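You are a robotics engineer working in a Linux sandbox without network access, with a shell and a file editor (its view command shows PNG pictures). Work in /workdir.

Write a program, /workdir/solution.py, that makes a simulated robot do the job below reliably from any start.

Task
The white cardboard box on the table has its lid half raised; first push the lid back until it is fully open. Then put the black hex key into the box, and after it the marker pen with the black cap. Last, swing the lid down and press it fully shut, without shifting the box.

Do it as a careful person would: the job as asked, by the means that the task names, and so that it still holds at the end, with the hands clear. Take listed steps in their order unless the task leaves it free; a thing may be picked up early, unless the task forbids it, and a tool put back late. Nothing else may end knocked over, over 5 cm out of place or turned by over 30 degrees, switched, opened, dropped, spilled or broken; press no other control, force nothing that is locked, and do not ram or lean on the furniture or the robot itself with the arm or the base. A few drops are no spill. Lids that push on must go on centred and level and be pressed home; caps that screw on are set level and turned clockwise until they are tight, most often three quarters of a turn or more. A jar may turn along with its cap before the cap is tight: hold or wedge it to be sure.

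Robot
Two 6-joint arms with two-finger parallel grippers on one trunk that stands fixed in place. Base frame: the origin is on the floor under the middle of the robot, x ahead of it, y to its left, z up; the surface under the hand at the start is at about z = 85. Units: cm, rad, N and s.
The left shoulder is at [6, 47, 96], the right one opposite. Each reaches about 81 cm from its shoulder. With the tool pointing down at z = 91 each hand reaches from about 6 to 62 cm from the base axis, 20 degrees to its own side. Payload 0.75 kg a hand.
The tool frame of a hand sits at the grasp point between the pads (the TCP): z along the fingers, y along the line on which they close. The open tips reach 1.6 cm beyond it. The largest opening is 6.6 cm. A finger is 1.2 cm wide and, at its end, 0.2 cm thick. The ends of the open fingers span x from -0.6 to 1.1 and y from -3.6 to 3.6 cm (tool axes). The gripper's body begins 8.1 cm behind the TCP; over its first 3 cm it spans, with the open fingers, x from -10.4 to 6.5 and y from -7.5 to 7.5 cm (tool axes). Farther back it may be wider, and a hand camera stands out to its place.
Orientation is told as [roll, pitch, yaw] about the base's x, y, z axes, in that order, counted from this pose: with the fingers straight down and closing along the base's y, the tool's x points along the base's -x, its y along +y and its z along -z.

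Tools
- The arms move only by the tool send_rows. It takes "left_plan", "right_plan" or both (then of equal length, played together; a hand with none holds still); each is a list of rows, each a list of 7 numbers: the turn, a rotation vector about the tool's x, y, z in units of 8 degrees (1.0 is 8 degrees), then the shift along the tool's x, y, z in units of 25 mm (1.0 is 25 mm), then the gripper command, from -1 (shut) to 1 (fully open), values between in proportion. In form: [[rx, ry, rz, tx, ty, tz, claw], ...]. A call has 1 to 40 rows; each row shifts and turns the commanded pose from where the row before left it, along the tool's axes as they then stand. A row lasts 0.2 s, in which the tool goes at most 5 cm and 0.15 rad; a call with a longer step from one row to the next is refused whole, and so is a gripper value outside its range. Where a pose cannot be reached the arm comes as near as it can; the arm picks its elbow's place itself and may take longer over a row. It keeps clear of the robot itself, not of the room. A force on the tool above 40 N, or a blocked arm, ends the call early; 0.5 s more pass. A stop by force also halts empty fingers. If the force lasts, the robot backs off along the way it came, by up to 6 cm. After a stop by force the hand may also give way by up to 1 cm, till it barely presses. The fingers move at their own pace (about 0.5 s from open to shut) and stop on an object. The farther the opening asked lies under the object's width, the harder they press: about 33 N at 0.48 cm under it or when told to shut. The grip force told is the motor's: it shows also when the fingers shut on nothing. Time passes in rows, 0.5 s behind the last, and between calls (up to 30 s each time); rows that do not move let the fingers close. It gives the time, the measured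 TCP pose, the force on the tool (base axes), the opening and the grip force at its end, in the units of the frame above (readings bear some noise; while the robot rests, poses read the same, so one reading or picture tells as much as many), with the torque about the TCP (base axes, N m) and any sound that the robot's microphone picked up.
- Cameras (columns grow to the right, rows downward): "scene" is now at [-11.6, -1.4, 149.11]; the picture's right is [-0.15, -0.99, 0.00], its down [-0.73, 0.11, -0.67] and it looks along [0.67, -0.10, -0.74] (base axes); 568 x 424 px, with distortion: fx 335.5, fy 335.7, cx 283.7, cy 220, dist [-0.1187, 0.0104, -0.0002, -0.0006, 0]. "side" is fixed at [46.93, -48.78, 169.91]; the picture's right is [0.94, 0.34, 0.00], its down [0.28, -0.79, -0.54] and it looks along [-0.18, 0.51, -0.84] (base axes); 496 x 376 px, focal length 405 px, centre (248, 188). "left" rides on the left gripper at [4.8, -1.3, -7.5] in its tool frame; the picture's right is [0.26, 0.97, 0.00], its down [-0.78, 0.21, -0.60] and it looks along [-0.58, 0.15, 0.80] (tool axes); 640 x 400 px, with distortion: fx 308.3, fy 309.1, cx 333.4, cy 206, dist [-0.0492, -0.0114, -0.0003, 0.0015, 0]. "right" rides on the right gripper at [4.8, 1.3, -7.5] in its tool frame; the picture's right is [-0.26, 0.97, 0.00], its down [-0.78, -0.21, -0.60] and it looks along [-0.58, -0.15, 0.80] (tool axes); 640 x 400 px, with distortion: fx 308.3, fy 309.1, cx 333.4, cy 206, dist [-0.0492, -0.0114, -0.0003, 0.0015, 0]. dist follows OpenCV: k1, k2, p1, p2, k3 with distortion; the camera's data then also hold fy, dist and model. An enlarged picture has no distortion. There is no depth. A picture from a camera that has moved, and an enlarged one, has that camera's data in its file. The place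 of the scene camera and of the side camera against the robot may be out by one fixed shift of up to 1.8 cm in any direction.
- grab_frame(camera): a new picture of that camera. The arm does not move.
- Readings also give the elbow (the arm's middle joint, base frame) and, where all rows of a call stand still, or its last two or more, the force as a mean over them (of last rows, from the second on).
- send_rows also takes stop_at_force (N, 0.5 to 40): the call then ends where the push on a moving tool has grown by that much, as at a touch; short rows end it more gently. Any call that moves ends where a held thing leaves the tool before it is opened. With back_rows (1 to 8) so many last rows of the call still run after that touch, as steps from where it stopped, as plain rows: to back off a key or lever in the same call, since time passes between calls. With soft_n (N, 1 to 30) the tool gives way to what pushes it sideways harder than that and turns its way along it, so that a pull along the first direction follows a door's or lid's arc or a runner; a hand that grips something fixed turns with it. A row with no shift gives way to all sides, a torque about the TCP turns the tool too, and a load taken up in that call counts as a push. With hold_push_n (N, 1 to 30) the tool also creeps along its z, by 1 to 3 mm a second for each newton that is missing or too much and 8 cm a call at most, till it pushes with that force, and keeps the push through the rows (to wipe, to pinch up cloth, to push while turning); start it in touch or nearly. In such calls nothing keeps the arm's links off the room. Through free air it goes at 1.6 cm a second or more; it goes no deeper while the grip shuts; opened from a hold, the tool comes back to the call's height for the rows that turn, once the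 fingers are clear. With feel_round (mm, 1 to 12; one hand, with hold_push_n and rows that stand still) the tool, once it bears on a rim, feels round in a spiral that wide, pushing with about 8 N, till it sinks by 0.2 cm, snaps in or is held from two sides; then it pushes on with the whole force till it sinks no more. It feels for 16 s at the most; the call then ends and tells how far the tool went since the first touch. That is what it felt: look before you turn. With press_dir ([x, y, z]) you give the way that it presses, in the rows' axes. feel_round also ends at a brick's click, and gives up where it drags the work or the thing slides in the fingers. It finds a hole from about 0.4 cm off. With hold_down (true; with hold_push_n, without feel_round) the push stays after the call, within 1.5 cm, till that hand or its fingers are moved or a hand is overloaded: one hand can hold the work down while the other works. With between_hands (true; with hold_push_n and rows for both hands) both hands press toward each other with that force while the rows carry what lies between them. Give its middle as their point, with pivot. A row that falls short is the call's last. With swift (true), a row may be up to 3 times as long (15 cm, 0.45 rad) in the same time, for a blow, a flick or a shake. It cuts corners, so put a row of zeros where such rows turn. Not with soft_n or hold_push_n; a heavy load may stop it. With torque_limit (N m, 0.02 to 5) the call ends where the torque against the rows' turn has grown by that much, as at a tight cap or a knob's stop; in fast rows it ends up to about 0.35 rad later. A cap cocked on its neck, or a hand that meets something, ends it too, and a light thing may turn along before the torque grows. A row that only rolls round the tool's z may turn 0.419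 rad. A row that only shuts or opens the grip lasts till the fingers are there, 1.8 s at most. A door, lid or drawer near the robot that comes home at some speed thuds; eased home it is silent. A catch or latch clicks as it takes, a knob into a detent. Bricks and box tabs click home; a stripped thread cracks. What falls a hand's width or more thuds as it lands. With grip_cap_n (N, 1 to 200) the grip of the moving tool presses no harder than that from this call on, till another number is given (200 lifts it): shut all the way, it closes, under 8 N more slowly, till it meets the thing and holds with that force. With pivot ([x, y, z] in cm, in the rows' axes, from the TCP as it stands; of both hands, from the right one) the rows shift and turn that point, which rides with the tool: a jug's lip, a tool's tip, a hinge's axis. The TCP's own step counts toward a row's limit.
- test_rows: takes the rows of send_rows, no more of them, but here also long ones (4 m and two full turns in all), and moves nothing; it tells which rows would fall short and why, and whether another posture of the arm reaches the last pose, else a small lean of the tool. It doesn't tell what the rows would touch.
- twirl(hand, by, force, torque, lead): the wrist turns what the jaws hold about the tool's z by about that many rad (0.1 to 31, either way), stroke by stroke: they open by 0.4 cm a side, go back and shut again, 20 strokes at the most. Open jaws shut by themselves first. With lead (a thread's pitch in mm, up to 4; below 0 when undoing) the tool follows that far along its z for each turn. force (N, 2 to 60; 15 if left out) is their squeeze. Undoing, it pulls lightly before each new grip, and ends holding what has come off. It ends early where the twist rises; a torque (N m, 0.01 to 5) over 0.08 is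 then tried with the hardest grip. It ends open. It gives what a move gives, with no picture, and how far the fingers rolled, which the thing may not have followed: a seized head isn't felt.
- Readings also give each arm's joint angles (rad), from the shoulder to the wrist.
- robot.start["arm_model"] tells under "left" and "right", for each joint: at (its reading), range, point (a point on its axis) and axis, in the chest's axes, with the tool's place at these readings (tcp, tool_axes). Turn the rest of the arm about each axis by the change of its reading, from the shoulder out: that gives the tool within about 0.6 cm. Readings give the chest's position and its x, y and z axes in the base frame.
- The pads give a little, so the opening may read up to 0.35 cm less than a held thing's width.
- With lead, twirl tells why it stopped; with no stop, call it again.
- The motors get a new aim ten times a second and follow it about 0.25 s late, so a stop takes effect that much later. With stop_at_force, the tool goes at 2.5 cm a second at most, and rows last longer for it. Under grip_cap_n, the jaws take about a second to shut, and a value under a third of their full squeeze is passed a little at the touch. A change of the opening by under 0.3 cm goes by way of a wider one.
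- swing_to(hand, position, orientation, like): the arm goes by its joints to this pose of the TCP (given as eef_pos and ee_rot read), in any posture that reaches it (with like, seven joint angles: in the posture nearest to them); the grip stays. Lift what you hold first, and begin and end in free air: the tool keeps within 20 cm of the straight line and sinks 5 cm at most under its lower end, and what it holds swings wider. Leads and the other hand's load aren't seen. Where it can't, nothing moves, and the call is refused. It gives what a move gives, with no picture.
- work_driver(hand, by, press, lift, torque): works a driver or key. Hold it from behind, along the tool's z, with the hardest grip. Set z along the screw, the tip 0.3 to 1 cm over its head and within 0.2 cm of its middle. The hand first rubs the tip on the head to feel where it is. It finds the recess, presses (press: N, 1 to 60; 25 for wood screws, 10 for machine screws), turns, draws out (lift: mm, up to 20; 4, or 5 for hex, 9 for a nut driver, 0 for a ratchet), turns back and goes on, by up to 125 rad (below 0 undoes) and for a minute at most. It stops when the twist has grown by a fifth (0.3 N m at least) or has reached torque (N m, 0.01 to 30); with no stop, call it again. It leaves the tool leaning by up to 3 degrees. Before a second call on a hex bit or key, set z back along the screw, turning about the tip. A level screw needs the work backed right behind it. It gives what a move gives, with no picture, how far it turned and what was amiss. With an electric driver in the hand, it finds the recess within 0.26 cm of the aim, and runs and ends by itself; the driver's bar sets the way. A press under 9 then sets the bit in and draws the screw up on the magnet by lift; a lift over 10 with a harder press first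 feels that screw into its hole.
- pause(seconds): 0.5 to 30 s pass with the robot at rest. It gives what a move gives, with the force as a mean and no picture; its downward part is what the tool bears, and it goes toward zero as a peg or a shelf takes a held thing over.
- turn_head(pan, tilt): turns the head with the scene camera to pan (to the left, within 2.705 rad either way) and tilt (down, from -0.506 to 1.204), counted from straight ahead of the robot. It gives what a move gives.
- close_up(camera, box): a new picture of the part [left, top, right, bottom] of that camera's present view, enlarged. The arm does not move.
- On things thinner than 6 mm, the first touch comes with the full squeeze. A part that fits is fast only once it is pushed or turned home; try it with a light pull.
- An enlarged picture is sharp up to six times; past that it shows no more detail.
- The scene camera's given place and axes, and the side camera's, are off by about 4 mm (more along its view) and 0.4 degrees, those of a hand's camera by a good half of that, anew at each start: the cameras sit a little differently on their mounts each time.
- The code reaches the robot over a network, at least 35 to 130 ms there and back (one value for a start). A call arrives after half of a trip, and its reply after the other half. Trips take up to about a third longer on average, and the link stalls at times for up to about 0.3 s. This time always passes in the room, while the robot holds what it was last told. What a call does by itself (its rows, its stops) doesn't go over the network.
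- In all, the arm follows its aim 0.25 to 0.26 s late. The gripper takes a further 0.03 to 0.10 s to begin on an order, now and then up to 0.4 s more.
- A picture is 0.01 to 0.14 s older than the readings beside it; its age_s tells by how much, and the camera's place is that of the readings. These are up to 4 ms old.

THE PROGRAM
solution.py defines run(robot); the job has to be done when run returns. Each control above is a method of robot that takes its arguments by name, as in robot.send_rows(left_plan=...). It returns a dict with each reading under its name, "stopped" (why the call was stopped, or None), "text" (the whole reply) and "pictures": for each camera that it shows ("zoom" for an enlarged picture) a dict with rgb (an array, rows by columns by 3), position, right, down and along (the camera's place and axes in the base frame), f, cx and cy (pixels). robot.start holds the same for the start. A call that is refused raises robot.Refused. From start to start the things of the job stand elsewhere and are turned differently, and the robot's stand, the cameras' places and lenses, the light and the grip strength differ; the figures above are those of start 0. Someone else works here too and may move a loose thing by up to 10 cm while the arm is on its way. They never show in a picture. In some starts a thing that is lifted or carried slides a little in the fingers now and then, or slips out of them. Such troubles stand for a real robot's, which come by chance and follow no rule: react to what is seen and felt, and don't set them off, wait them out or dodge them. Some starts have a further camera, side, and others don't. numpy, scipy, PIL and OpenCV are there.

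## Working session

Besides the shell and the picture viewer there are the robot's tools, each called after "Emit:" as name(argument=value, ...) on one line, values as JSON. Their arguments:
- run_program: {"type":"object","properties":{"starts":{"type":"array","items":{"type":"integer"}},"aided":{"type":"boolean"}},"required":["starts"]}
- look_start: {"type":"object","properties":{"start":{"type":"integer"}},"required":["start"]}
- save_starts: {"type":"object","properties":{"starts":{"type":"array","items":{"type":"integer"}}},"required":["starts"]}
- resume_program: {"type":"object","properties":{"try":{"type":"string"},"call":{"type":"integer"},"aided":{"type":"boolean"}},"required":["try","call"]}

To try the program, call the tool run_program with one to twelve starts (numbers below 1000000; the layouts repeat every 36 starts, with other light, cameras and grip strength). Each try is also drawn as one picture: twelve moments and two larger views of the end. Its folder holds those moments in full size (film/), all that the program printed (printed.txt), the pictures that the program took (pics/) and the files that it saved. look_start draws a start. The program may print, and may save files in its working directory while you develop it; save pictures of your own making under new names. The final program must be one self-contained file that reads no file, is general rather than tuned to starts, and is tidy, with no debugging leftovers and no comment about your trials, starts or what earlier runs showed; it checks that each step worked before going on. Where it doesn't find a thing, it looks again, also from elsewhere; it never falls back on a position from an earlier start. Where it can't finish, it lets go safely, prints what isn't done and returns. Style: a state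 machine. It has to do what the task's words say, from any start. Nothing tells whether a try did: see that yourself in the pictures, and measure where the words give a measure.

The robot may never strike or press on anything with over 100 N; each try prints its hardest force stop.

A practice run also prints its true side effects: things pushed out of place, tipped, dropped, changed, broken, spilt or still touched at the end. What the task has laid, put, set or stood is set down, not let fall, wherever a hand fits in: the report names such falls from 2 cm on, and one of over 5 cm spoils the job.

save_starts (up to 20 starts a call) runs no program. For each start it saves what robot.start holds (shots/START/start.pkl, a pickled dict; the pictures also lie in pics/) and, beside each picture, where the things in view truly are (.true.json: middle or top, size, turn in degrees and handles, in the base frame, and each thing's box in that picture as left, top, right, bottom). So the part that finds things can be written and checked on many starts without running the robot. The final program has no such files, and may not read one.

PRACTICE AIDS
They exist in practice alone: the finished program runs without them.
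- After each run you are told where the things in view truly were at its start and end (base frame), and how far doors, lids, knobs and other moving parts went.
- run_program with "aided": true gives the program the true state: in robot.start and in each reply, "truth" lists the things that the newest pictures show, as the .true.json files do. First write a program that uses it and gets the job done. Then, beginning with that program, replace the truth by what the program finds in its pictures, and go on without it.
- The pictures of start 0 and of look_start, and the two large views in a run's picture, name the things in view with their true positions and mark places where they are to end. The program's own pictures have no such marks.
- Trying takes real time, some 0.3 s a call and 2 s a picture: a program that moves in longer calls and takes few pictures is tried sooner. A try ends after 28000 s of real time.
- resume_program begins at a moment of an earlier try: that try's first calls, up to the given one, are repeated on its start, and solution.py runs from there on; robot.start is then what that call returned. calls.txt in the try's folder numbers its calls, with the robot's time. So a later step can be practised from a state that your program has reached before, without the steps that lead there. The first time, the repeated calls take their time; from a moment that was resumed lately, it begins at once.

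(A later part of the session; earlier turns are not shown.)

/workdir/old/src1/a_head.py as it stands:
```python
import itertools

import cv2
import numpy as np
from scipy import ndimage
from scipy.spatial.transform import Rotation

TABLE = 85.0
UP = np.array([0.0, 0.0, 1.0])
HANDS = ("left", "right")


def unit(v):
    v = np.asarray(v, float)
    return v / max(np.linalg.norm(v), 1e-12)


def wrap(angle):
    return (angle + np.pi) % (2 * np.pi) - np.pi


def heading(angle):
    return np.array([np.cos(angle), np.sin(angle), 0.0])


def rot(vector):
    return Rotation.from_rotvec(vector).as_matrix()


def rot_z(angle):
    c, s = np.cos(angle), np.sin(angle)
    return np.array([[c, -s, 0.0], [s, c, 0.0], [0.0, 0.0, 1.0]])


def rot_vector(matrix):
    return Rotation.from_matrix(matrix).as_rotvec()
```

View /workdir/v/a.png

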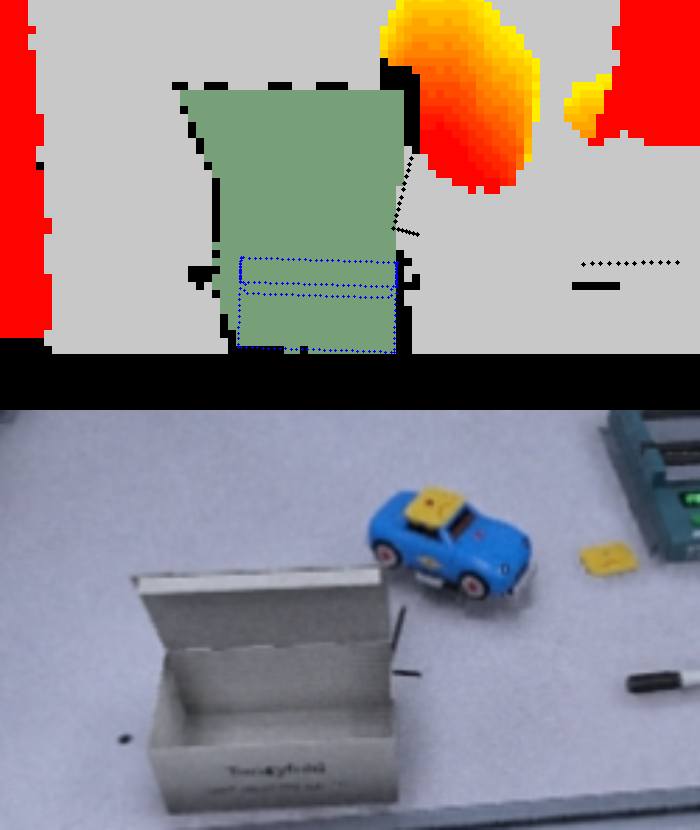

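```bash
cd /workdir && ls && wc -l src/*.py && cat src/a_head.py src/b_view.py
```

```text
build.py
cal.pkl
dev.py
devtail.py
e1.txt
e2.txt
lg.sh
mont.py
mv.sh
o1.txt
o2.txt
old
par.sh
pics
probe.py
runs
shots
solution.py
src
start0
t1.py
t2.py
t3.py
t4.py
t5.py
t6.py
t9.py
tab.py
v
  125 src/a_head.py
   94 src/b_view.py
  100 src/c_box.py
  213 src/d_fit.py
  129 src/e_things.py
   89 src/f_bench.py
  237 src/g_arm.py
  308 src/h_plan.py
  410 src/k_job.py
 1705 total
"""Opens the box, puts the hex key and then the marker pen into it, and presses the lid shut.

A state machine (Job, at the end) alternates between looking at the table and one short action, so every step is
checked by the look that follows it. Everything is placed in the scene camera's frame; each arm learns how far its
readings are off that frame by looking at the box with its own camera. Units are cm, rad and N.
"""
import copy
import functools
import itertools
from collections import Counter, namedtuple
from enum import Enum

import cv2
import numpy as np
from scipy import ndimage
from scipy.spatial.transform import Rotation

TABLE = 85.0
AHEAD, LEFT, UP = np.eye(3)
IMPOSSIBLE = 10.0
RANDOM = np.random.default_rng(0)


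class Trouble(Exception):
    """A step did not go as planned."""


# ---------------------------------------------------------------- geometry

def length(vectors):
    return np.linalg.norm(vectors, axis=-1)


def unit(vectors):
    return vectors / np.maximum(length(vectors), 1e-12)[..., None]


def dot(first, second):
    return (first * second).sum(axis=-1)


def stack(*parts):
    return np.stack(np.broadcast_arrays(*parts), axis=-1)


def wrap(angle):
    return (angle + np.pi) % (2 * np.pi) - np.pi


def heading(angle):
    return stack(np.cos(angle), np.sin(angle), 0.0)


def rot(vectors):
    vectors = np.asarray(vectors, float)
    return Rotation.from_rotvec(vectors.reshape(-1, 3)).as_matrix().reshape(vectors.shape + (3,))


def about(axis, angles):
    return rot(np.multiply.outer(angles, axis))


def apply(axes, vectors):
    return (axes @ np.asarray(vectors)[..., None])[..., 0]


class Frame:
    """A place with its axes, or a whole array of them."""

    def __init__(self, position, axes):
        self.position, self.axes = np.asarray(position, float), axes

    def __getitem__(self, index):
        return Frame(self.position[index], self.axes[index])

    def __matmul__(self, other):
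        return Frame(self.position + apply(self.axes, other.position), self.axes @ other.axes)

    def inverse(self):
        back = self.axes.swapaxes(-1, -2)
        return Frame(-apply(back, self.position), back)

    def shifted(self, shift):
        return Frame(self.position + shift, self.axes)

    def to_world(self, points):
        return points @ self.axes.swapaxes(-1, -2) + self.position[..., None, :]

    def to_local(self, points):
        return (points - self.position[..., None, :]) @ self.axes


def strain(value, least, ample, weight=1.0):
    """A cost that fades as a margin grows from the least to an ample one, and soars short of the least."""
    share = (value - least) / (ample - least)
    return weight * np.exp(-3 * np.maximum(share, 0)) + 40 * np.maximum(-share, 0)


def optimise(cost, bounds, count, seed=(), rounds=14):
    """The cheapest numbers within bounds, and their cost.

    Many numbers are drawn at random, some of them beginning with the seed. The best ones each start a line that is
    refined by ever finer changes, while the worse lines die out.
    """
    def rate(pool):
        flat = pool.reshape(-1, len(low))
        return np.concatenate([cost(part) for part in np.array_split(flat, 1 + len(flat) // 250)]).reshape(pool.shape[:-1])

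    low, high = np.array(bounds, float).T
    pool = RANDOM.uniform(low, high, (count, len(low)))
    pool[:1 if len(seed) == len(low) else count // 8, :len(seed)] = seed
    pool = np.clip(pool, low, high)
    costs = rate(pool)
    for step in range(rounds):
        lines = np.argsort(costs)[:max(2, int(count / 80 * 0.05 ** (step / rounds)))]
        pool, costs = pool[lines], costs[lines]
        shape = (len(lines), count // 6 // len(lines), len(low))
        change = RANDOM.normal(size=shape) * (RANDOM.random(shape) < 0.6) * RANDOM.uniform(0.2, 1.5, (*shape[:2], 1))
        brood = np.clip(pool[:, None] + change * (high - low) * 0.14 * 0.07 ** (step / rounds), low, high)
        ratings = rate(brood)
        best = np.take_along_axis(brood, np.argsort(ratings)[:, :1 + shape[1] // 6, None], axis=1).mean(axis=1) - pool
        blends = np.clip(pool[:, None] + np.array([0, 1, 2, 3.5])[:, None] * best[:, None], low, high)
        brood, ratings = np.hstack([brood, blends]), np.hstack([ratings, rate(blends)])
        pool, costs = brood[np.arange(len(lines)), ratings.argmin(axis=1)], ratings.min(axis=1)
    return pool[costs.argmin()], costs.min()
# ---------------------------------------------------------------- pictures

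class View:
    """An undistorted picture with its pinhole camera."""

    def __init__(self, picture):
        self.rgb = np.ascontiguousarray(picture["rgb"], np.uint8)
        self.f, self.cx, self.cy = picture["f"], picture["cx"] - 0.5, picture["cy"] - 0.5
        self.position = np.array(picture["position"], float)
        axes = np.array([picture["right"], picture["down"], picture["along"]], float)
        left, _, right = np.linalg.svd(axes)
        self.axes = left @ right
        self.valid = np.ones(self.rgb.shape[:2], bool)
        self.source = np.indices(self.valid.shape)[::-1]
        if picture.get("dist") is not None:
            self._undistort(picture.get("fy", self.f), np.array(picture["dist"], float))
        self.height, self.width = self.valid.shape

    def _undistort(self, fy, dist):
        height, width = self.valid.shape
        lens = np.array([[self.f, 0, self.cx], [0, fy, self.cy], [0, 0, 1]])
        pad = 24
        self.cx, self.cy = self.cx + pad, self.cy + pad
        pinhole = np.array([[self.f, 0, self.cx], [0, self.f, self.cy], [0, 0, 1]])
        u, v = cv2.initUndistortRectifyMap(lens, dist, None, pinhole, (width + 2 * pad, height + 2 * pad), cv2.CV_32FC1)
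        self.rgb = cv2.remap(self.rgb, u, v, cv2.INTER_LINEAR, borderMode=cv2.BORDER_REPLICATE)
        self.valid, self.source = (u >= 0) & (u <= width - 1) & (v >= 0) & (v <= height - 1), np.array([u, v])

    def carried(self, frame):
        """The same picture, its camera's place and axes taken as lying in this frame."""
        other = copy.copy(self)
        other.position, other.axes = frame.position + frame.axes @ self.position, self.axes @ frame.axes.T
        return other

    def moved(self, change, pivot):
        """The same picture, its camera turned about a pivot (three numbers) and then shifted (three more)."""
        axes = rot(change[:3])
        return self.carried(Frame(pivot - axes @ pivot + change[3:], axes))

    def project(self, points):
        local = (np.asarray(points, float) - self.position) @ self.axes.T
        depth = np.maximum(local[..., 2:], 1e-3)
        return local[..., :2] / depth * self.f + (self.cx, self.cy)

    def rays(self, pixels):
        flat = (np.asarray(pixels, float) - (self.cx, self.cy)) / self.f
        return flat @ self.axes[:2] + self.axes[2]

    def cover(self, centres, radii):
        """The pixels that these balls cover."""
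        mask = np.zeros((self.height, self.width), np.uint8)
        depths = (centres - self.position) @ self.axes[2]
        for pixel, radius, depth in zip(self.project(centres), radii, depths):
            if depth > radius:
                cv2.circle(mask, tuple(np.rint(pixel).astype(int)), int(self.f * radius / depth + 1), 1, -1)
        return mask > 0

    def window(self, points, margin):
        """Left, top, right and bottom of the part of the camera's own picture that holds these points."""
        pixels = self.project(points)
        (left, top), (right, bottom) = np.maximum([pixels.min(axis=0) - margin, pixels.max(axis=0) + margin], 0).astype(int)
        u, v = self.source[:, top:bottom, left:right][:, self.valid[top:bottom, left:right]]
        return [int(u.min()), int(v.min()), int(u.max()), int(v.max())] if len(u) > 400 else None

    def inside(self, pixels, border=0):
        u, v = pixels[..., 0], pixels[..., 1]
        return (u >= border) & (u <= self.width - 1 - border) & (v >= border) & (v <= self.height - 1 - border)

    def lookup(self, image, pixels, outside=0):
        """Nearest-pixel values of an image of this view."""
        u = np.clip(np.rint(pixels[..., 0]), 0, self.width - 1).astype(int)
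        v = np.clip(np.rint(pixels[..., 1]), 0, self.height - 1).astype(int)
        return np.where(self.inside(pixels), image[v, u], outside)

    def tones(self, blur):
        """Log brightness, warmth (yellow against blue) and redness (red against green)."""
        smooth = np.log(cv2.GaussianBlur(self.rgb.astype(np.float32), (0, 0), blur) + 4)
        red, green, blue = cv2.split(smooth)
        return 0.3 * red + 0.5 * green + 0.2 * blue, 0.4 * red + 0.6 * green - blue, red - green


def sample(image, pixels):
    """Bilinear values of an image at a two-dimensional array of pixels."""
    pixels = np.clip(pixels, -1e4, 1e4).astype(np.float32)
    return cv2.remap(image, pixels[..., 0], pixels[..., 1], cv2.INTER_LINEAR, borderMode=cv2.BORDER_REPLICATE)


def grow(mask, radius):
    kernel = cv2.getStructuringElement(cv2.MORPH_ELLIPSE, (2 * radius + 1,) * 2)
    return cv2.dilate(mask.astype(np.uint8), kernel) > 0


def shrink(mask, radius):
    return ~grow(~mask, radius)
```

```bash
cd /workdir && cat src/c_box.py src/d_fit.py
```

```text
# ---------------------------------------------------------------- the box

class Box:
    """The box in its own frame: origin under its middle, x along it, y toward the hinge."""

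    HALF_LENGTH, HALF_WIDTH, HEIGHT, FLOOR = 9.75, 5.6, 8.6, 0.35
    LID, FLAP, FLAP_INSET, FLAP_SETBACK = 11.1, 1.5, 0.6, 0.15
    HINGE = np.array([0.0, HALF_WIDTH, HEIGHT + 0.05])
    HALF_RAISED, OPEN = np.radians(75), np.radians(150)

    def __init__(self, x, y, yaw, lid):
        self.origin = np.array([x, y, TABLE])
        self.yaw, self.lid = yaw, lid
        self.axes = about(UP, yaw)

    def with_lid(self, lid):
        return Box(*self.origin[:2], self.yaw, lid)

    def to_world(self, points):
        return np.asarray(points) @ self.axes.T + self.origin

    def to_local(self, points):
        return (np.asarray(points) - self.origin) @ self.axes

    def apart(self, other):
        """The most that a corner lies off the other box's."""
        return length(self.origin - other.origin) + 11 * abs(wrap(self.yaw - other.yaw))

    @staticmethod
    def lid_axes(lid):
        """Directions from the hinge to the free edge, and out of the lid's inner face."""
        c, s = np.cos(lid), np.sin(lid)
        return stack(0.0, -c, s), stack(0.0, -s, -c)

    def panels(self):
        """Corner and two sides of each panel: four walls, floor, lid and flap."""
        a, b, h = self.HALF_LENGTH, self.HALF_WIDTH, self.HEIGHT
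        out, inner = self.lid_axes(self.lid)
        along, across, up = 2 * a * AHEAD, 2 * b * LEFT, h * UP
        corner = np.array([-a, -b, 0])
        flap = self.HINGE + (self.LID - self.FLAP_SETBACK) * out + (self.FLAP_INSET - a, 0, 0)
        return np.array([
            (corner, along, up), (corner + across, along, up), (corner, across, up), (corner + along, across, up),
            (corner, along, across), (self.HINGE - along / 2, along, self.LID * out),
            (flap, along * (1 - self.FLAP_INSET / a), self.FLAP * inner)])

    def outline(self, spacing):
        """Points on the panels' edges in the box frame, and the edges' directions there."""
        lines = []
        for index, (corner, first, second) in enumerate(self.panels()):
            sides = [(corner, first), (corner + second, first), (corner, second), (corner + first, second)]
            lines += (sides if index < 2 else sides[:2] if index < 4 else [] if index == 4 else sides[1:])
        points, directions = [], []
        for start, side in lines:
            count = max(1, int(round(length(side) / spacing)))
            points.append(start + np.outer((np.arange(count) + 0.5) / count, side))
            directions.append(np.tile(unit(side), (count, 1)))
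        return np.vstack(points), np.vstack(directions)

    def hides(self, points, eye):
        """Which points a panel hides from the eye (both in the box frame)."""
        rays = eye - points
        distance, hidden = length(rays), False
        for corner, first, second in self.panels():
            normal = unit(np.cross(first, second))
            gap, rate = (corner - points) @ normal, rays @ normal
            share = gap / np.where(np.abs(rate) < 1e-9, 1e-9, rate)
            hit = points + share[..., None] * rays - corner
            u, v = hit @ first / (first @ first), hit @ second / (second @ second)
            within = (u > 0) & (u < 1) & (v > 0) & (v < 1)
            hidden = hidden | (within & (share * distance > 0.25) & (np.abs(gap) > 0.1) & (share < 1))
        return hidden

    def silhouette(self, view):
        mask = np.zeros((view.height, view.width), np.uint8)
        for corner, first, second in self.panels():
            quad = self.to_world([corner, corner + first, corner + first + second, corner + second])
            cv2.fillConvexPoly(mask, np.rint(np.clip(view.project(quad), -9e3, 9e3)).astype(np.int32), 1)
        return mask > 0

    def from_lid(self, points, lid):
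        """Box-frame points as: along the hinge, out from it, and off the lid's inner face."""
        y, z = points[..., 1] - self.HINGE[1], points[..., 2] - self.HINGE[2]
        c, s = np.cos(lid), np.sin(lid)
        return points[..., 0], z * s - y * c, -y * s - z * c

    def lid_gaps(self, points, lid):
        """How far box-frame points are from the lid and its flap."""
        along, out, off = self.from_lid(points, lid)
        sheet = (out - np.clip(out, 0, self.LID)) ** 2 + off ** 2
        flap = (out - self.LID + self.FLAP_SETBACK) ** 2 + (off - np.clip(off, 0, self.FLAP)) ** 2
        return np.sqrt(np.maximum(np.abs(along) - self.HALF_LENGTH, 0) ** 2 + np.minimum(sheet, flap))

    def outside(self, points):
        """How far box-frame points lie outside the walls, seen from above; negative is inside."""
        x, y = np.abs(points[..., 0]) - self.HALF_LENGTH, np.abs(points[..., 1]) - self.HALF_WIDTH
        return np.sqrt(np.maximum(x, 0) ** 2 + np.maximum(y, 0) ** 2) + np.minimum(np.maximum(x, y), 0)

    def wall_gaps(self, points):
        return np.sqrt(self.outside(points) ** 2 + np.maximum(points[..., 2] - self.HEIGHT, 0) ** 2)
class Evidence:
    """What a picture says about the box: its edges, and where the warm grey of card shows."""

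    BINS = 8

    def __init__(self, view, expected=None):
        self.view = view
        self.light, self.warm, redness = view.tones(0.8)
        light, warm, redness = view.tones(2.0)
        clipped = grow(cv2.blur(view.rgb.max(axis=2), (3, 3)) >= 250, 1)
        bright = np.percentile(light[view.valid], 90)
        self.blind = grow(self.light < bright - 1.15, 3) | grow(~view.valid, 2)
        plain = ~self.blind & ~clipped & (light > bright - 0.6)
        plain &= np.abs(redness - np.median(redness[plain] if plain.any() else redness)) < 0.08
        around = plain if expected is None else plain & ~grow(expected.silhouette(view), 12)
        around = around if around.sum() > 500 else plain
        cool = np.percentile(warm[around], 45) if around.any() else 0.0
        neutral = np.abs(redness - np.median(redness[around] if around.any() else redness)) < 0.1
        card = np.clip((warm - cool - 0.025) / 0.04, 0, 1) * np.clip((cool + 0.3 - warm) / 0.05, 0, 1)
        self.card = np.where(self.blind, 0.4, np.where(clipped, 0.1, card * neutral)).astype(np.float32)
        self.warm = cv2.GaussianBlur(self.warm, (0, 0), 1.0)
        self._edges = {}

    @staticmethod
    def strength(light_slope, warm_slope):
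        slope = np.sqrt(light_slope ** 2 + (1.5 * warm_slope) ** 2)
        return slope ** 2 / (slope ** 2 + 0.018 ** 2)

    def edges(self, spread):
        """Edge strength for each direction of the normal, spread over some pixels."""
        if spread not in self._edges:
            slopes = [cv2.Sobel(image, cv2.CV_32F, *order, scale=0.125)
                      for image in (self.light, self.warm) for order in ((1, 0), (0, 1))]
            maps = []
            for angle in np.arange(self.BINS) * np.pi / self.BINS:
                c, s = np.cos(angle), np.sin(angle)
                across = self.strength(c * slopes[0] + s * slopes[1], c * slopes[2] + s * slopes[3])
                aligned = (c * slopes[0] + s * slopes[1]) ** 2 / (slopes[0] ** 2 + slopes[1] ** 2 + 1e-9)
                edge = cv2.GaussianBlur(np.where(self.blind, 0, across * aligned ** 3).astype(np.float32), (0, 0), 0.8)
                edge = cv2.dilate(edge, cv2.getStructuringElement(cv2.MORPH_ELLIPSE, (2 * spread + 1,) * 2))
                maps.append(np.where(self.blind, 0.3, cv2.GaussianBlur(edge, (0, 0), 0.6 * spread)))
            self._edges[spread] = np.array(maps, np.float32)
        return self._edges[spread]

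    def template(self, box, view, spacing):
        """Box-frame points to test a pose with: on visible edges, on the card and just off it."""
        points, directions = box.outline(spacing)
        seen = ~box.hides(points, box.to_local(view.position))
        grid = np.array(list(itertools.product((0.12, 0.37, 0.63, 0.88), (0.2, 0.8))))
        on_card = np.vstack([corner + grid @ (first, second) for corner, first, second in box.panels()[:6]])
        eye = box.to_local(view.position)
        side = np.cross(directions, points - eye)[seen]
        side /= np.linalg.norm(side, axis=1, keepdims=True)
        off_card = np.vstack([points[seen] + 1.2 * side, points[seen] - 1.2 * side])
        off_card = off_card[box.hides(2 * off_card - eye, eye) == 0]
        return points[seen], directions[seen], on_card, off_card

    def score(self, template, to_pixels, spread):
        """Rates many poses at once; to_pixels maps box-frame points to (pose, point, 2) pixels."""
        points, directions, on_card, off_card = template
        view, edges = self.view, self.edges(spread)
        pixels = to_pixels(points)
        along = to_pixels(points + 0.3 * directions) - pixels
        bins = np.rint(np.arctan2(along[..., 0], -along[..., 1]) * self.BINS / np.pi).astype(int) % self.BINS
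        u = np.clip(np.rint(pixels[..., 0]), 0, view.width - 1).astype(int)
        v = np.clip(np.rint(pixels[..., 1]), 0, view.height - 1).astype(int)
        edge = np.where(view.inside(pixels), edges[bins, v, u], 0.3).mean(axis=1)
        on = view.lookup(self.card, to_pixels(on_card), 0.4).mean(axis=1)
        off = view.lookup(self.card, to_pixels(off_card), 0.4).mean(axis=1) if len(off_card) else 0.4
        return edge + 0.5 * (on - off)


class Fit:
    """A box and a camera correction that explain a picture.

    The ten numbers are changes of the box's x, y, yaw and lid, then the camera's turn and shift.
    """

    def __init__(self, evidence, box, sigma, pivot=None):
        self.evidence, self.prior, self.sigma = evidence, box, np.maximum(np.array(sigma, float), 1e-5)
        self.pivot = evidence.view.position if pivot is None else pivot
        self.change, self.covariance = np.zeros(10), np.diag(self.sigma ** 2)
        self.quality, self.seen = 0.0, 0.0

    def at(self, change):
        box = Box(*(self.prior.origin[:2] + change[:2]), self.prior.yaw + change[2], self.prior.lid + change[3])
        return box, self.evidence.view.moved(change[4:], self.pivot)

    @property
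    def box(self):
        return self.at(self.change)[0]

    @property
    def view(self):
        return self.at(self.change)[1]

    def _pixels(self, changes, points, lid):
        """Pixels of box-frame points (made for this lid angle) under each of many changes."""
        view = self.evidence.view
        local = np.broadcast_to(points, (len(changes),) + points.shape).copy()
        on_lid = self.prior.lid_gaps(points, lid) < self.prior.wall_gaps(points)
        swing = about(-AHEAD, self.prior.lid + changes[:, 3] - lid)
        local[:, on_lid] = (points[on_lid] - Box.HINGE) @ swing.transpose(0, 2, 1) + Box.HINGE
        origin = self.prior.origin + changes[:, :3] * (1, 1, 0) - changes[:, 7:] - self.pivot
        world = Frame(origin, about(UP, self.prior.yaw + changes[:, 2])).to_world(local)
        return view.project(world @ rot(changes[:, 4:7]) + self.pivot)

    def search(self, spreads=(7, 7, 4, 4, 2, 2), count=1500):
        """Cross-entropy search over the prior."""
        mean, cover = self.change, np.diag(self.sigma ** 2)
        for step, spread in enumerate(spreads):
            box, view = self.at(mean)
            template = self.evidence.template(box, view, 2.0)
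            changes = RANDOM.multivariate_normal(mean, cover, count * (4 if step == 0 else 1))
            score = self.evidence.score(template, lambda points: self._pixels(changes, points, box.lid), spread)
            score -= 0.004 * ((changes / self.sigma) ** 2).sum(axis=1)
            best = changes[np.argsort(-score)[:50]]
            mean, cover = best[:20].mean(axis=0), 1.5 * np.cov(best.T) + np.diag((0.02 * self.sigma) ** 2)
        self.change = mean
        return self

    def _profiles(self, reach):
        """Visible edge points with their normals and the edge strength along those."""
        box, view = self.at(self.change)
        points, directions = box.outline(0.6)
        pixels = view.project(box.to_world(points))
        along = view.project(box.to_world(points + 0.3 * directions)) - pixels
        size = length(along)
        visible = ~box.hides(points, box.to_local(view.position))
        keep = visible & (size > 0.3) & (view.lookup(self.evidence.blind, pixels, True) == 0)
        self.seen = keep.sum() / max(visible.sum(), 1)
        points, pixels, along = points[keep], pixels[keep], unit(along[keep])
        if len(points) < 20:
            return None
        normals = along[:, ::-1] * (-1, 1)
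        steps = np.arange(-reach - 0.5, reach + 0.75, 0.5)
        lines = pixels[:, None] + steps[None, :, None] * normals[:, None]
        light, warm = (sum(sample(image, lines + k * along[:, None]) for k in (-3, -1.5, 0, 1.5, 3)) / 5
                       for image in (self.evidence.light, self.evidence.warm))
        light, warm = light[:, 2:] - light[:, :-2], warm[:, 2:] - warm[:, :-2]
        slope = np.hypot(light, 1.5 * warm)
        peak = np.zeros_like(slope, bool)
        peak[:, 1:-1] = (slope[:, 1:-1] >= slope[:, :-2]) & (slope[:, 1:-1] > slope[:, 2:])
        peak &= view.lookup(self.evidence.blind, lines[:, 1:-1], True) == 0
        return points, pixels, normals, steps[1:-1], self.evidence.strength(light, warm) * peak

    def refine(self, widths=(5, 4, 3, 2.5, 2, 1.5, 1.5, 1.2)):
        """Pulls the model's edges onto the picture's."""
        for width in widths:
            found = self._profiles(int(3 * width))
            if found is None:
                self.quality = 0.0
                return self
            points, pixels, normals, steps, strength = found
            pull = strength * np.exp(-0.5 * (steps / width) ** 2)
            weight, miss = pull.max(axis=1), steps[pull.argmax(axis=1)]
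            nudged = self._pixels(self.change + 1e-4 * np.eye(10), points, self.box.lid)
            slopes = np.einsum("kni,ni->nk", nudged - pixels, normals) / 1e-4
            normal = slopes.T @ (weight[:, None] * slopes) / 4 + np.diag(self.sigma ** -2)
            self.change = self.change + np.linalg.solve(normal, slopes.T @ (weight * miss) / 4 - self.change / self.sigma ** 2)
        self.quality = weight.mean()
        self.covariance = np.linalg.inv(normal)
        return self

    def rating(self):
        box, view = self.at(self.change)
        template = self.evidence.template(box, view, 1.0)
        coarse = self.evidence.score(template, lambda points: view.project(box.to_world(points))[None], 1)[0]
        return self.quality + coarse - 0.004 * ((self.change / self.sigma) ** 2).sum()


def scan_for_box(evidence, lids):
    """The likeliest poses of the box anywhere on the table, best first."""
    view, found = evidence.view, []
    xs, ys = np.meshgrid(np.arange(18, 80, 1.5), np.arange(-60, 60, 1.5))
    cells = np.c_[xs.ravel(), ys.ravel(), np.full(xs.size, TABLE)]
    probes = np.array(list(itertools.product((-3, 3), (-3, 3), (2, 7))))
    card = view.lookup(evidence.card, view.project(cells[:, None] + probes)).mean(axis=1)
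    cells = cells[card > min(0.55, 0.8 * card.max())]
    blocks = np.floor(cells[:, :2] / 15).astype(int)
    for block in np.unique(blocks, axis=0):
        places = cells[(blocks == block).all(axis=1)]
        for lid, yaw in itertools.product(lids, np.radians(np.arange(0, 360, 8))):
            box = Box(*places.mean(axis=0)[:2], yaw, lid)
            score = evidence.score(evidence.template(box, view, 2.5),
                                   lambda points: view.project(points @ box.axes.T + places[:, None]), 3)
            found.append((score.max(), Box(*places[score.argmax(), :2], yaw, lid)))
    kept = []
    for _, box in sorted(found, key=lambda item: -item[0]):
        if all(np.linalg.norm(box.origin - other.origin) > 4 or abs(wrap(box.yaw - other.yaw)) > 0.3
               or box.lid != other.lid for other in kept):
            kept.append(box)
    return kept[:5]


def likeliest_lid(evidence, box):
    """The box where it stands, with the lid angle that explains the picture best."""
    view = evidence.view
    return max((box.with_lid(lid) for lid in np.radians(np.arange(0, 154, 3))),
               key=lambda other: evidence.score(evidence.template(other, view, 1.5),
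                                                lambda points: view.project(other.to_world(points))[None], 1)[0])


def find_box(view, last, lids):
    """The best fit of the box to a scene picture; where it was last is favoured."""
    evidence = Evidence(view)
    fits = [Fit(evidence, box, [1.5, 1.5, 0.1, 0.09, 0.003, 0.003, 0.003, 0, 0, 0.3]).search((3, 2, 1), 400)
            for box in scan_for_box(evidence, lids)]
    if last is not None:
        fits += [Fit(evidence, box, [0.5, 0.5, 0.03, 0.06, 0.002, 0.002, 0.002, 0, 0, 0.1]).search((2, 1), 300)
                 for box in (last, likeliest_lid(evidence, last))]
    return max((fit.refine((3, 2, 1.5, 1.2, 1, 1)) for fit in fits), default=None,
               key=lambda fit: fit.rating() + 0.12 * (last is not None and fit.box.apart(last) < 1.0))
```

```bash
cd /workdir && cat src/e_things.py src/f_bench.py
```

```text
# ---------------------------------------------------------------- the key and the pen

def strokes_of(lines, count):
    """Evenly spaced points on lines given as (x, y) to (x, y), in the plane z = 0."""
    ends = np.array(lines, float)
    return np.pad(np.linspace(ends[:, :2], ends[:, 2:], count, axis=1), ((0, 0), (0, 0), (0, 1)))


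class Kind:
    """The shape and looks of a long thing. Its frame: x along the part that is gripped, z up as it lies."""

    def __init__(self, name, radius, core, black, blank, grip_range, most_roll, sides):
        self.name, self.radius, self.grip_range, self.most_roll, self.sides = name, radius, grip_range, most_roll, sides
        self.core = strokes_of(core, 6).reshape(-1, 3)
        self.black, self.blank = strokes_of(black, 6), strokes_of(blank, 6)


KEY = Kind("hex key", 0.25,
           core=[(-4.5, 0, -0.5, 0), (0.5, 0, 4.5, 0), (4.5, 0.6, 4.5, 3.1)],
           black=[(-4.5, 0, -2, 0), (-1.5, 0, 1, 0), (1.5, 0, 4, 0), (4.5, 0.8, 4.5, 3.1)],
           blank=[(-4.5, -0.7, 0, -0.7), (0.5, -0.7, 4.5, -0.7), (-4.5, 0.7, -1, 0.7), (-0.5, 0.7, 3.2, 0.7),
                  (-5.2, 0, -6.2, 0), (5.2, 0, 5.2, 3.2), (3.8, 1.1, 3.8, 3.2), (4.5, 3.9, 4.5, 4.9)],
           grip_range=(-3.0, 2.3), most_roll=0.22, sides=(1, -1))
PEN = Kind("marker pen", 0.9,
           core=[(-5.85, 0, -0.5, 0), (0.5, 0, 5.85, 0)],
           black=[(2.3, 0.6, 6.4, 0.6), (2.3, -0.6, 6.4, -0.6), (2.3, 0, 6.4, 0), (-6.35, -0.45, -6.35, 0.45)],
           blank=[(-5.5, 0.3, 1.5, 0.3), (-5.5, -0.3, 1.5, -0.3), (1.4, -0.5, 1.4, 0.5), (2.3, 1.7, 6.5, 1.7),
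                  (2.3, -1.7, 6.5, -1.7), (8.9, -1, 8.9, 1), (-8.9, -1, -8.9, 1), (-7.5, 1.7, -5, 1.7),
                  (-7.5, -1.7, -5, -1.7)],
           grip_range=(-3.0, 0.9), most_roll=0.45, sides=(1,))


class Thing:
    """A key or pen where it lies; side tells which way up."""

    def __init__(self, kind, x, y, yaw, side):
        self.kind, self.yaw, self.side = kind, yaw, side
        self.frame = Frame((x, y, TABLE + kind.radius), about(UP, yaw))
        self.core = kind.core * (1, side, 1)
        self.points = self.frame.to_world(self.core)

    def surroundings(self):
        """Points on the thing and just round it, all of which a look at it should take in."""
        return self.frame.to_world(self.kind.blank[:, [0, -1]].reshape(-1, 3) * (1.1, 1.3 * self.side, 1))


class Shades:
    """A picture laid flat at some height over a patch of the table: how black and how blank each place is."""

    PER_CM = 8

    def __init__(self, view, hidden, box, height, middle, half):
        self.low = middle[:2] - half
        steps = np.arange(0, 2 * half, 1 / self.PER_CM)
        places = stack(self.low[0] + steps[:, None], self.low[1] + steps, height)
        pixels = view.project(places)
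        behind = box.hides(box.to_local(places[2::4, 2::4]), box.to_local(view.position))
        behind = cv2.resize(behind.astype(np.uint8), pixels.shape[:2], interpolation=cv2.INTER_NEAREST)
        self.known = view.lookup(view.valid & ~hidden, pixels, False) & ~grow(behind, 2)
        rgb = cv2.GaussianBlur(sample(view.rgb, pixels).astype(np.float32), (0, 0), 0.8)
        rgb /= 1 + np.percentile(rgb[self.known][::7] if self.known.any() else rgb[0], 75, axis=0).astype(np.float32)
        most, least = rgb.max(axis=2), rgb.min(axis=2)
        ground = cv2.morphologyEx(cv2.blur(most, (5, 5)), cv2.MORPH_CLOSE, np.ones((3 * self.PER_CM + 1,) * 2))
        ground = np.clip(ground, 0.4, 1.0)
        self.black = np.clip((0.9 - most / ground) / 0.55, 0, 1)
        self.blank = np.clip((least / ground - 0.35) / 0.5, 0, 1)

    def _read(self, image, points):
        """For each stroke of points: its mean where it can be seen, and how much of it can."""
        cells = np.rint((points - self.low) * self.PER_CM).astype(int).clip(0, len(image) - 1)
        seen = self.known[cells[..., 0], cells[..., 1]]
        total = (image[cells[..., 0], cells[..., 1]] * seen).sum(axis=-1)
        return np.where(seen.sum(axis=-1) > 1, total / np.maximum(seen.sum(axis=-1), 1), 0.8), seen.mean(axis=-1)

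    def match(self, kind, side, guesses, whole=True):
        """How well guesses of (x, y, yaw, scale) fit, from 0 to 1; if whole, most of the thing has to be in sight."""
        x, y, yaw, scale = guesses.T[..., None, None]
        c, s = scale * np.cos(yaw), scale * np.sin(yaw)
        (black, seen), (blank, seen_around) = (
            self._read(image, stack(x + c * p[..., 0] - s * side * p[..., 1], y + s * p[..., 0] + c * side * p[..., 1]))
            for image, p in ((self.black, kind.black), (self.blank, kind.blank)))
        black = (black.mean(axis=1) + black.min(axis=1)) / 2
        blank = (blank.mean(axis=1) + np.sort(blank, axis=1)[:, 1]) / 2
        unseen = np.maximum(0.8 - seen.mean(axis=1), 0) + np.maximum(0.5 - seen.min(axis=1), 0)
        unseen += np.maximum(0.6 - seen_around.mean(axis=1), 0)
        return (black + blank) / 4 + np.minimum(black, blank) / 2 - 1.5 * unseen * whole

    def guesses(self, kind, side):
        """Poses that put the thing's first black stroke on a black place with bare surroundings."""
        bare = cv2.blur(np.where(self.known, self.blank, 0.7).astype(np.float32), (5 * self.PER_CM,) * 2)
        likely = self.known & (self.black > 0.4) & (bare > 0.45)
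        places = self.low + 2 * np.argwhere(likely[::2, ::2]) / self.PER_CM
        places = places[::1 + len(places) // 2500]
        yaws = np.radians(np.arange(0, 360, 4))
        middles = places[:, None] - apply(about(UP, yaws), kind.black[0].mean(axis=0) * (1, side, 1))[:, :2]
        return stack(middles[..., 0], middles[..., 1], yaws, 1.0).reshape(-1, 4)


def still_lies(thing, view, box, hidden):
    """Whether as much as the picture shows of the place agrees with the thing lying there."""
    shades = Shades(view, hidden, box, TABLE + thing.kind.radius, thing.frame.position, 12)
    guess, room = np.array([*thing.frame.position[:2], thing.yaw, 1]), np.array([1.0, 1.0, 0.06, 0.1])
    thing.score = -optimise(lambda pool: -shades.match(thing.kind, thing.side, pool, whole=False),
                     np.c_[guess - room, guess + room], 800)[1]
    return thing.score > 0.6


def find_thing(kind, view, box, middle, half, hidden=False, least=0.62):
    """The thing, if the picture shows it lying within this far of a place on the table or in the box."""
    shades = Shades(view, np.asarray(hidden), box, TABLE + kind.radius, middle, half)
    best, found = least, None
    for side in kind.sides:
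        guesses = shades.guesses(kind, side)
        if len(guesses) == 0:
            continue
        fits = np.concatenate([shades.match(kind, side, part) for part in np.array_split(guesses, 1 + len(guesses) // 9000)])
        guess, room = guesses[fits.argmax()], np.array([0.7, 0.7, 0.1, 0.1])
        (x, y, yaw, _), cost = optimise(lambda pool: -shades.match(kind, side, pool), np.c_[guess - room, guess + room],
                                        800, guess)
        if -cost > best:
            best, found = -cost, Thing(kind, x, y, yaw, side)
    if found is None:
        return None
    # The markings lie on the side that faces the camera, so they seem shifted along the thing.
    sight = found.frame.to_local(view.position[None])[0]
    x, y, _ = found.frame.position + found.frame.axes[:, 0] * 0.8 * kind.radius * sight[0] / length(sight[1:])
    found = Thing(kind, x, y, found.yaw, found.side)
    found.score = best
    return found
# ---------------------------------------------------------------- the rest of the table

def bare_table(view, box, loose):
    """The pixels that show table, empty but for the loose things: the smooth, even stretch that the box stands on."""
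    light, warm, redness = view.tones(1.3)
    slope = np.hypot(*(cv2.Sobel(light, cv2.CV_32F, *order, scale=0.125) for order in ((1, 0), (0, 1))))
    card = box.silhouette(view)
    smooth = (slope < 0.025) & view.valid & ~card
    around = smooth & grow(card, 40) & ~grow(card, 8)
    around &= light >= np.percentile(light[around], 40)
    usual = [np.median(tone[around]) for tone in (light, warm, redness)]
    plain = smooth & (light > usual[0] - 0.6) & (np.abs(warm - usual[1]) < 0.13) & (np.abs(redness - usual[2]) < 0.09)
    plain = (shrink(grow(plain, 1), 1) & (slope < 0.04) | loose) & ~card
    labels, _ = ndimage.label(shrink(plain, 6))
    touching = np.bincount(labels[around | loose], minlength=labels.max() + 1)
    touching[0] = 0
    return grow((touching > 0.05 * touching.max())[labels], 9) & plain


class Bench:
    """The table as one look shows it: the box, the things, the bare places and the room that clutter may fill."""

    CORNER, CELLS = np.array([0.0, -85.0, TABLE]), (100, 170, 30)
    TALLEST = 13

    def __init__(self, view, box, things):
        self.view, self.box, self.things = view, box, things
        cells = self.CORNER + np.moveaxis(np.indices(self.CELLS), 0, -1)
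        self.places = cells[:, :, 0]
        pixels = view.project(cells[:, :, :self.TALLEST + 1])
        card, loose = box.silhouette(view), np.zeros_like(view.valid)
        for thing in things.values():
            loose |= view.cover(thing.points, np.full(len(thing.points), thing.kind.radius + 1.5))
        bare = bare_table(view, box, loose)
        self.bare = view.lookup(bare, pixels[:, :, 0], False)
        self.behind_box = view.lookup(card, pixels[:, :, 0], False)
        # Clutter stands on the table, so it can only fill columns that look cluttered all the way down.
        clutter = grow(shrink(~bare & ~grow(card, 7), 2), 2)
        self.filled = np.zeros(self.CELLS, bool)
        self.filled[:, :, :self.TALLEST + 1] = np.logical_and.accumulate(view.lookup(clutter, pixels, True), axis=2)
        self.front = int(np.median(self.bare.argmax(axis=0)[self.bare.any(axis=0)]))
        self.filled[:self.front + 2] = False
        self._fields = {}

    def _cells(self, points):
        return tuple(np.moveaxis(np.rint(points - self.CORNER).astype(int).clip(0, np.array(self.CELLS) - 1), -1, 0))

    def _field(self, without):
        """Distances from clutter in space, and from the edge of the bare table, with one thing left out."""
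        if without not in self._fields:
            filled = self.filled.copy()
            for kind, thing in self.things.items():
                if kind is not without and not self.in_box(thing):
                    filled[self._cells(thing.points)] = True
                    filled[self._cells(thing.points + kind.radius * UP)] = True
            self._fields[without] = (ndimage.distance_transform_edt(~filled) - 0.5,
                                     ndimage.distance_transform_edt(self.bare & ~filled.any(axis=2)) - 0.5)
        return self._fields[without]

    def in_box(self, thing):
        return self.box.outside(self.box.to_local(thing.points)).max() < 0.5

    def clutter_gaps(self, points, without=None):
        above = np.maximum(points[..., 2] - TABLE - self.CELLS[2], 0)
        return self._field(without)[0][self._cells(points)] + above

    def bare_around(self, points, without):
        """How far the table is bare round these points."""
        return self._field(without)[1][self._cells(points)[:2]]

    def note(self, kind, thing):
        """Records where a thing lies now, or with None that it does not lie on the table."""
        self.things = {other: known for other, known in {**self.things, kind: thing}.items() if known is not None}
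        self._fields = {}

    def gaps(self, centres, radii, lid, without=None):
        """The gaps from these balls to the lid, and to the walls and the clutter."""
        local = self.box.to_local(centres).astype(np.float32)
        rest = np.minimum(self.box.wall_gaps(local), self.clutter_gaps(centres, without))
        return self.box.lid_gaps(local, np.float32(lid)) - radii, rest - radii

    def room(self, centres, radii, lid=None, without=None):
        """The least gap from these balls to anything that stands on the table."""
        return np.minimum(*self.gaps(centres, radii, self.box.lid if lid is None else lid, without)).min(axis=-1)


def height_of(frames, balls):
    """How far the lowest of these balls is above the table."""
    return (frames.axes[..., 2, :] @ balls[:, :3].T - balls[:, 3]).min(axis=-1) + frames.position[..., 2] - TABLE
```

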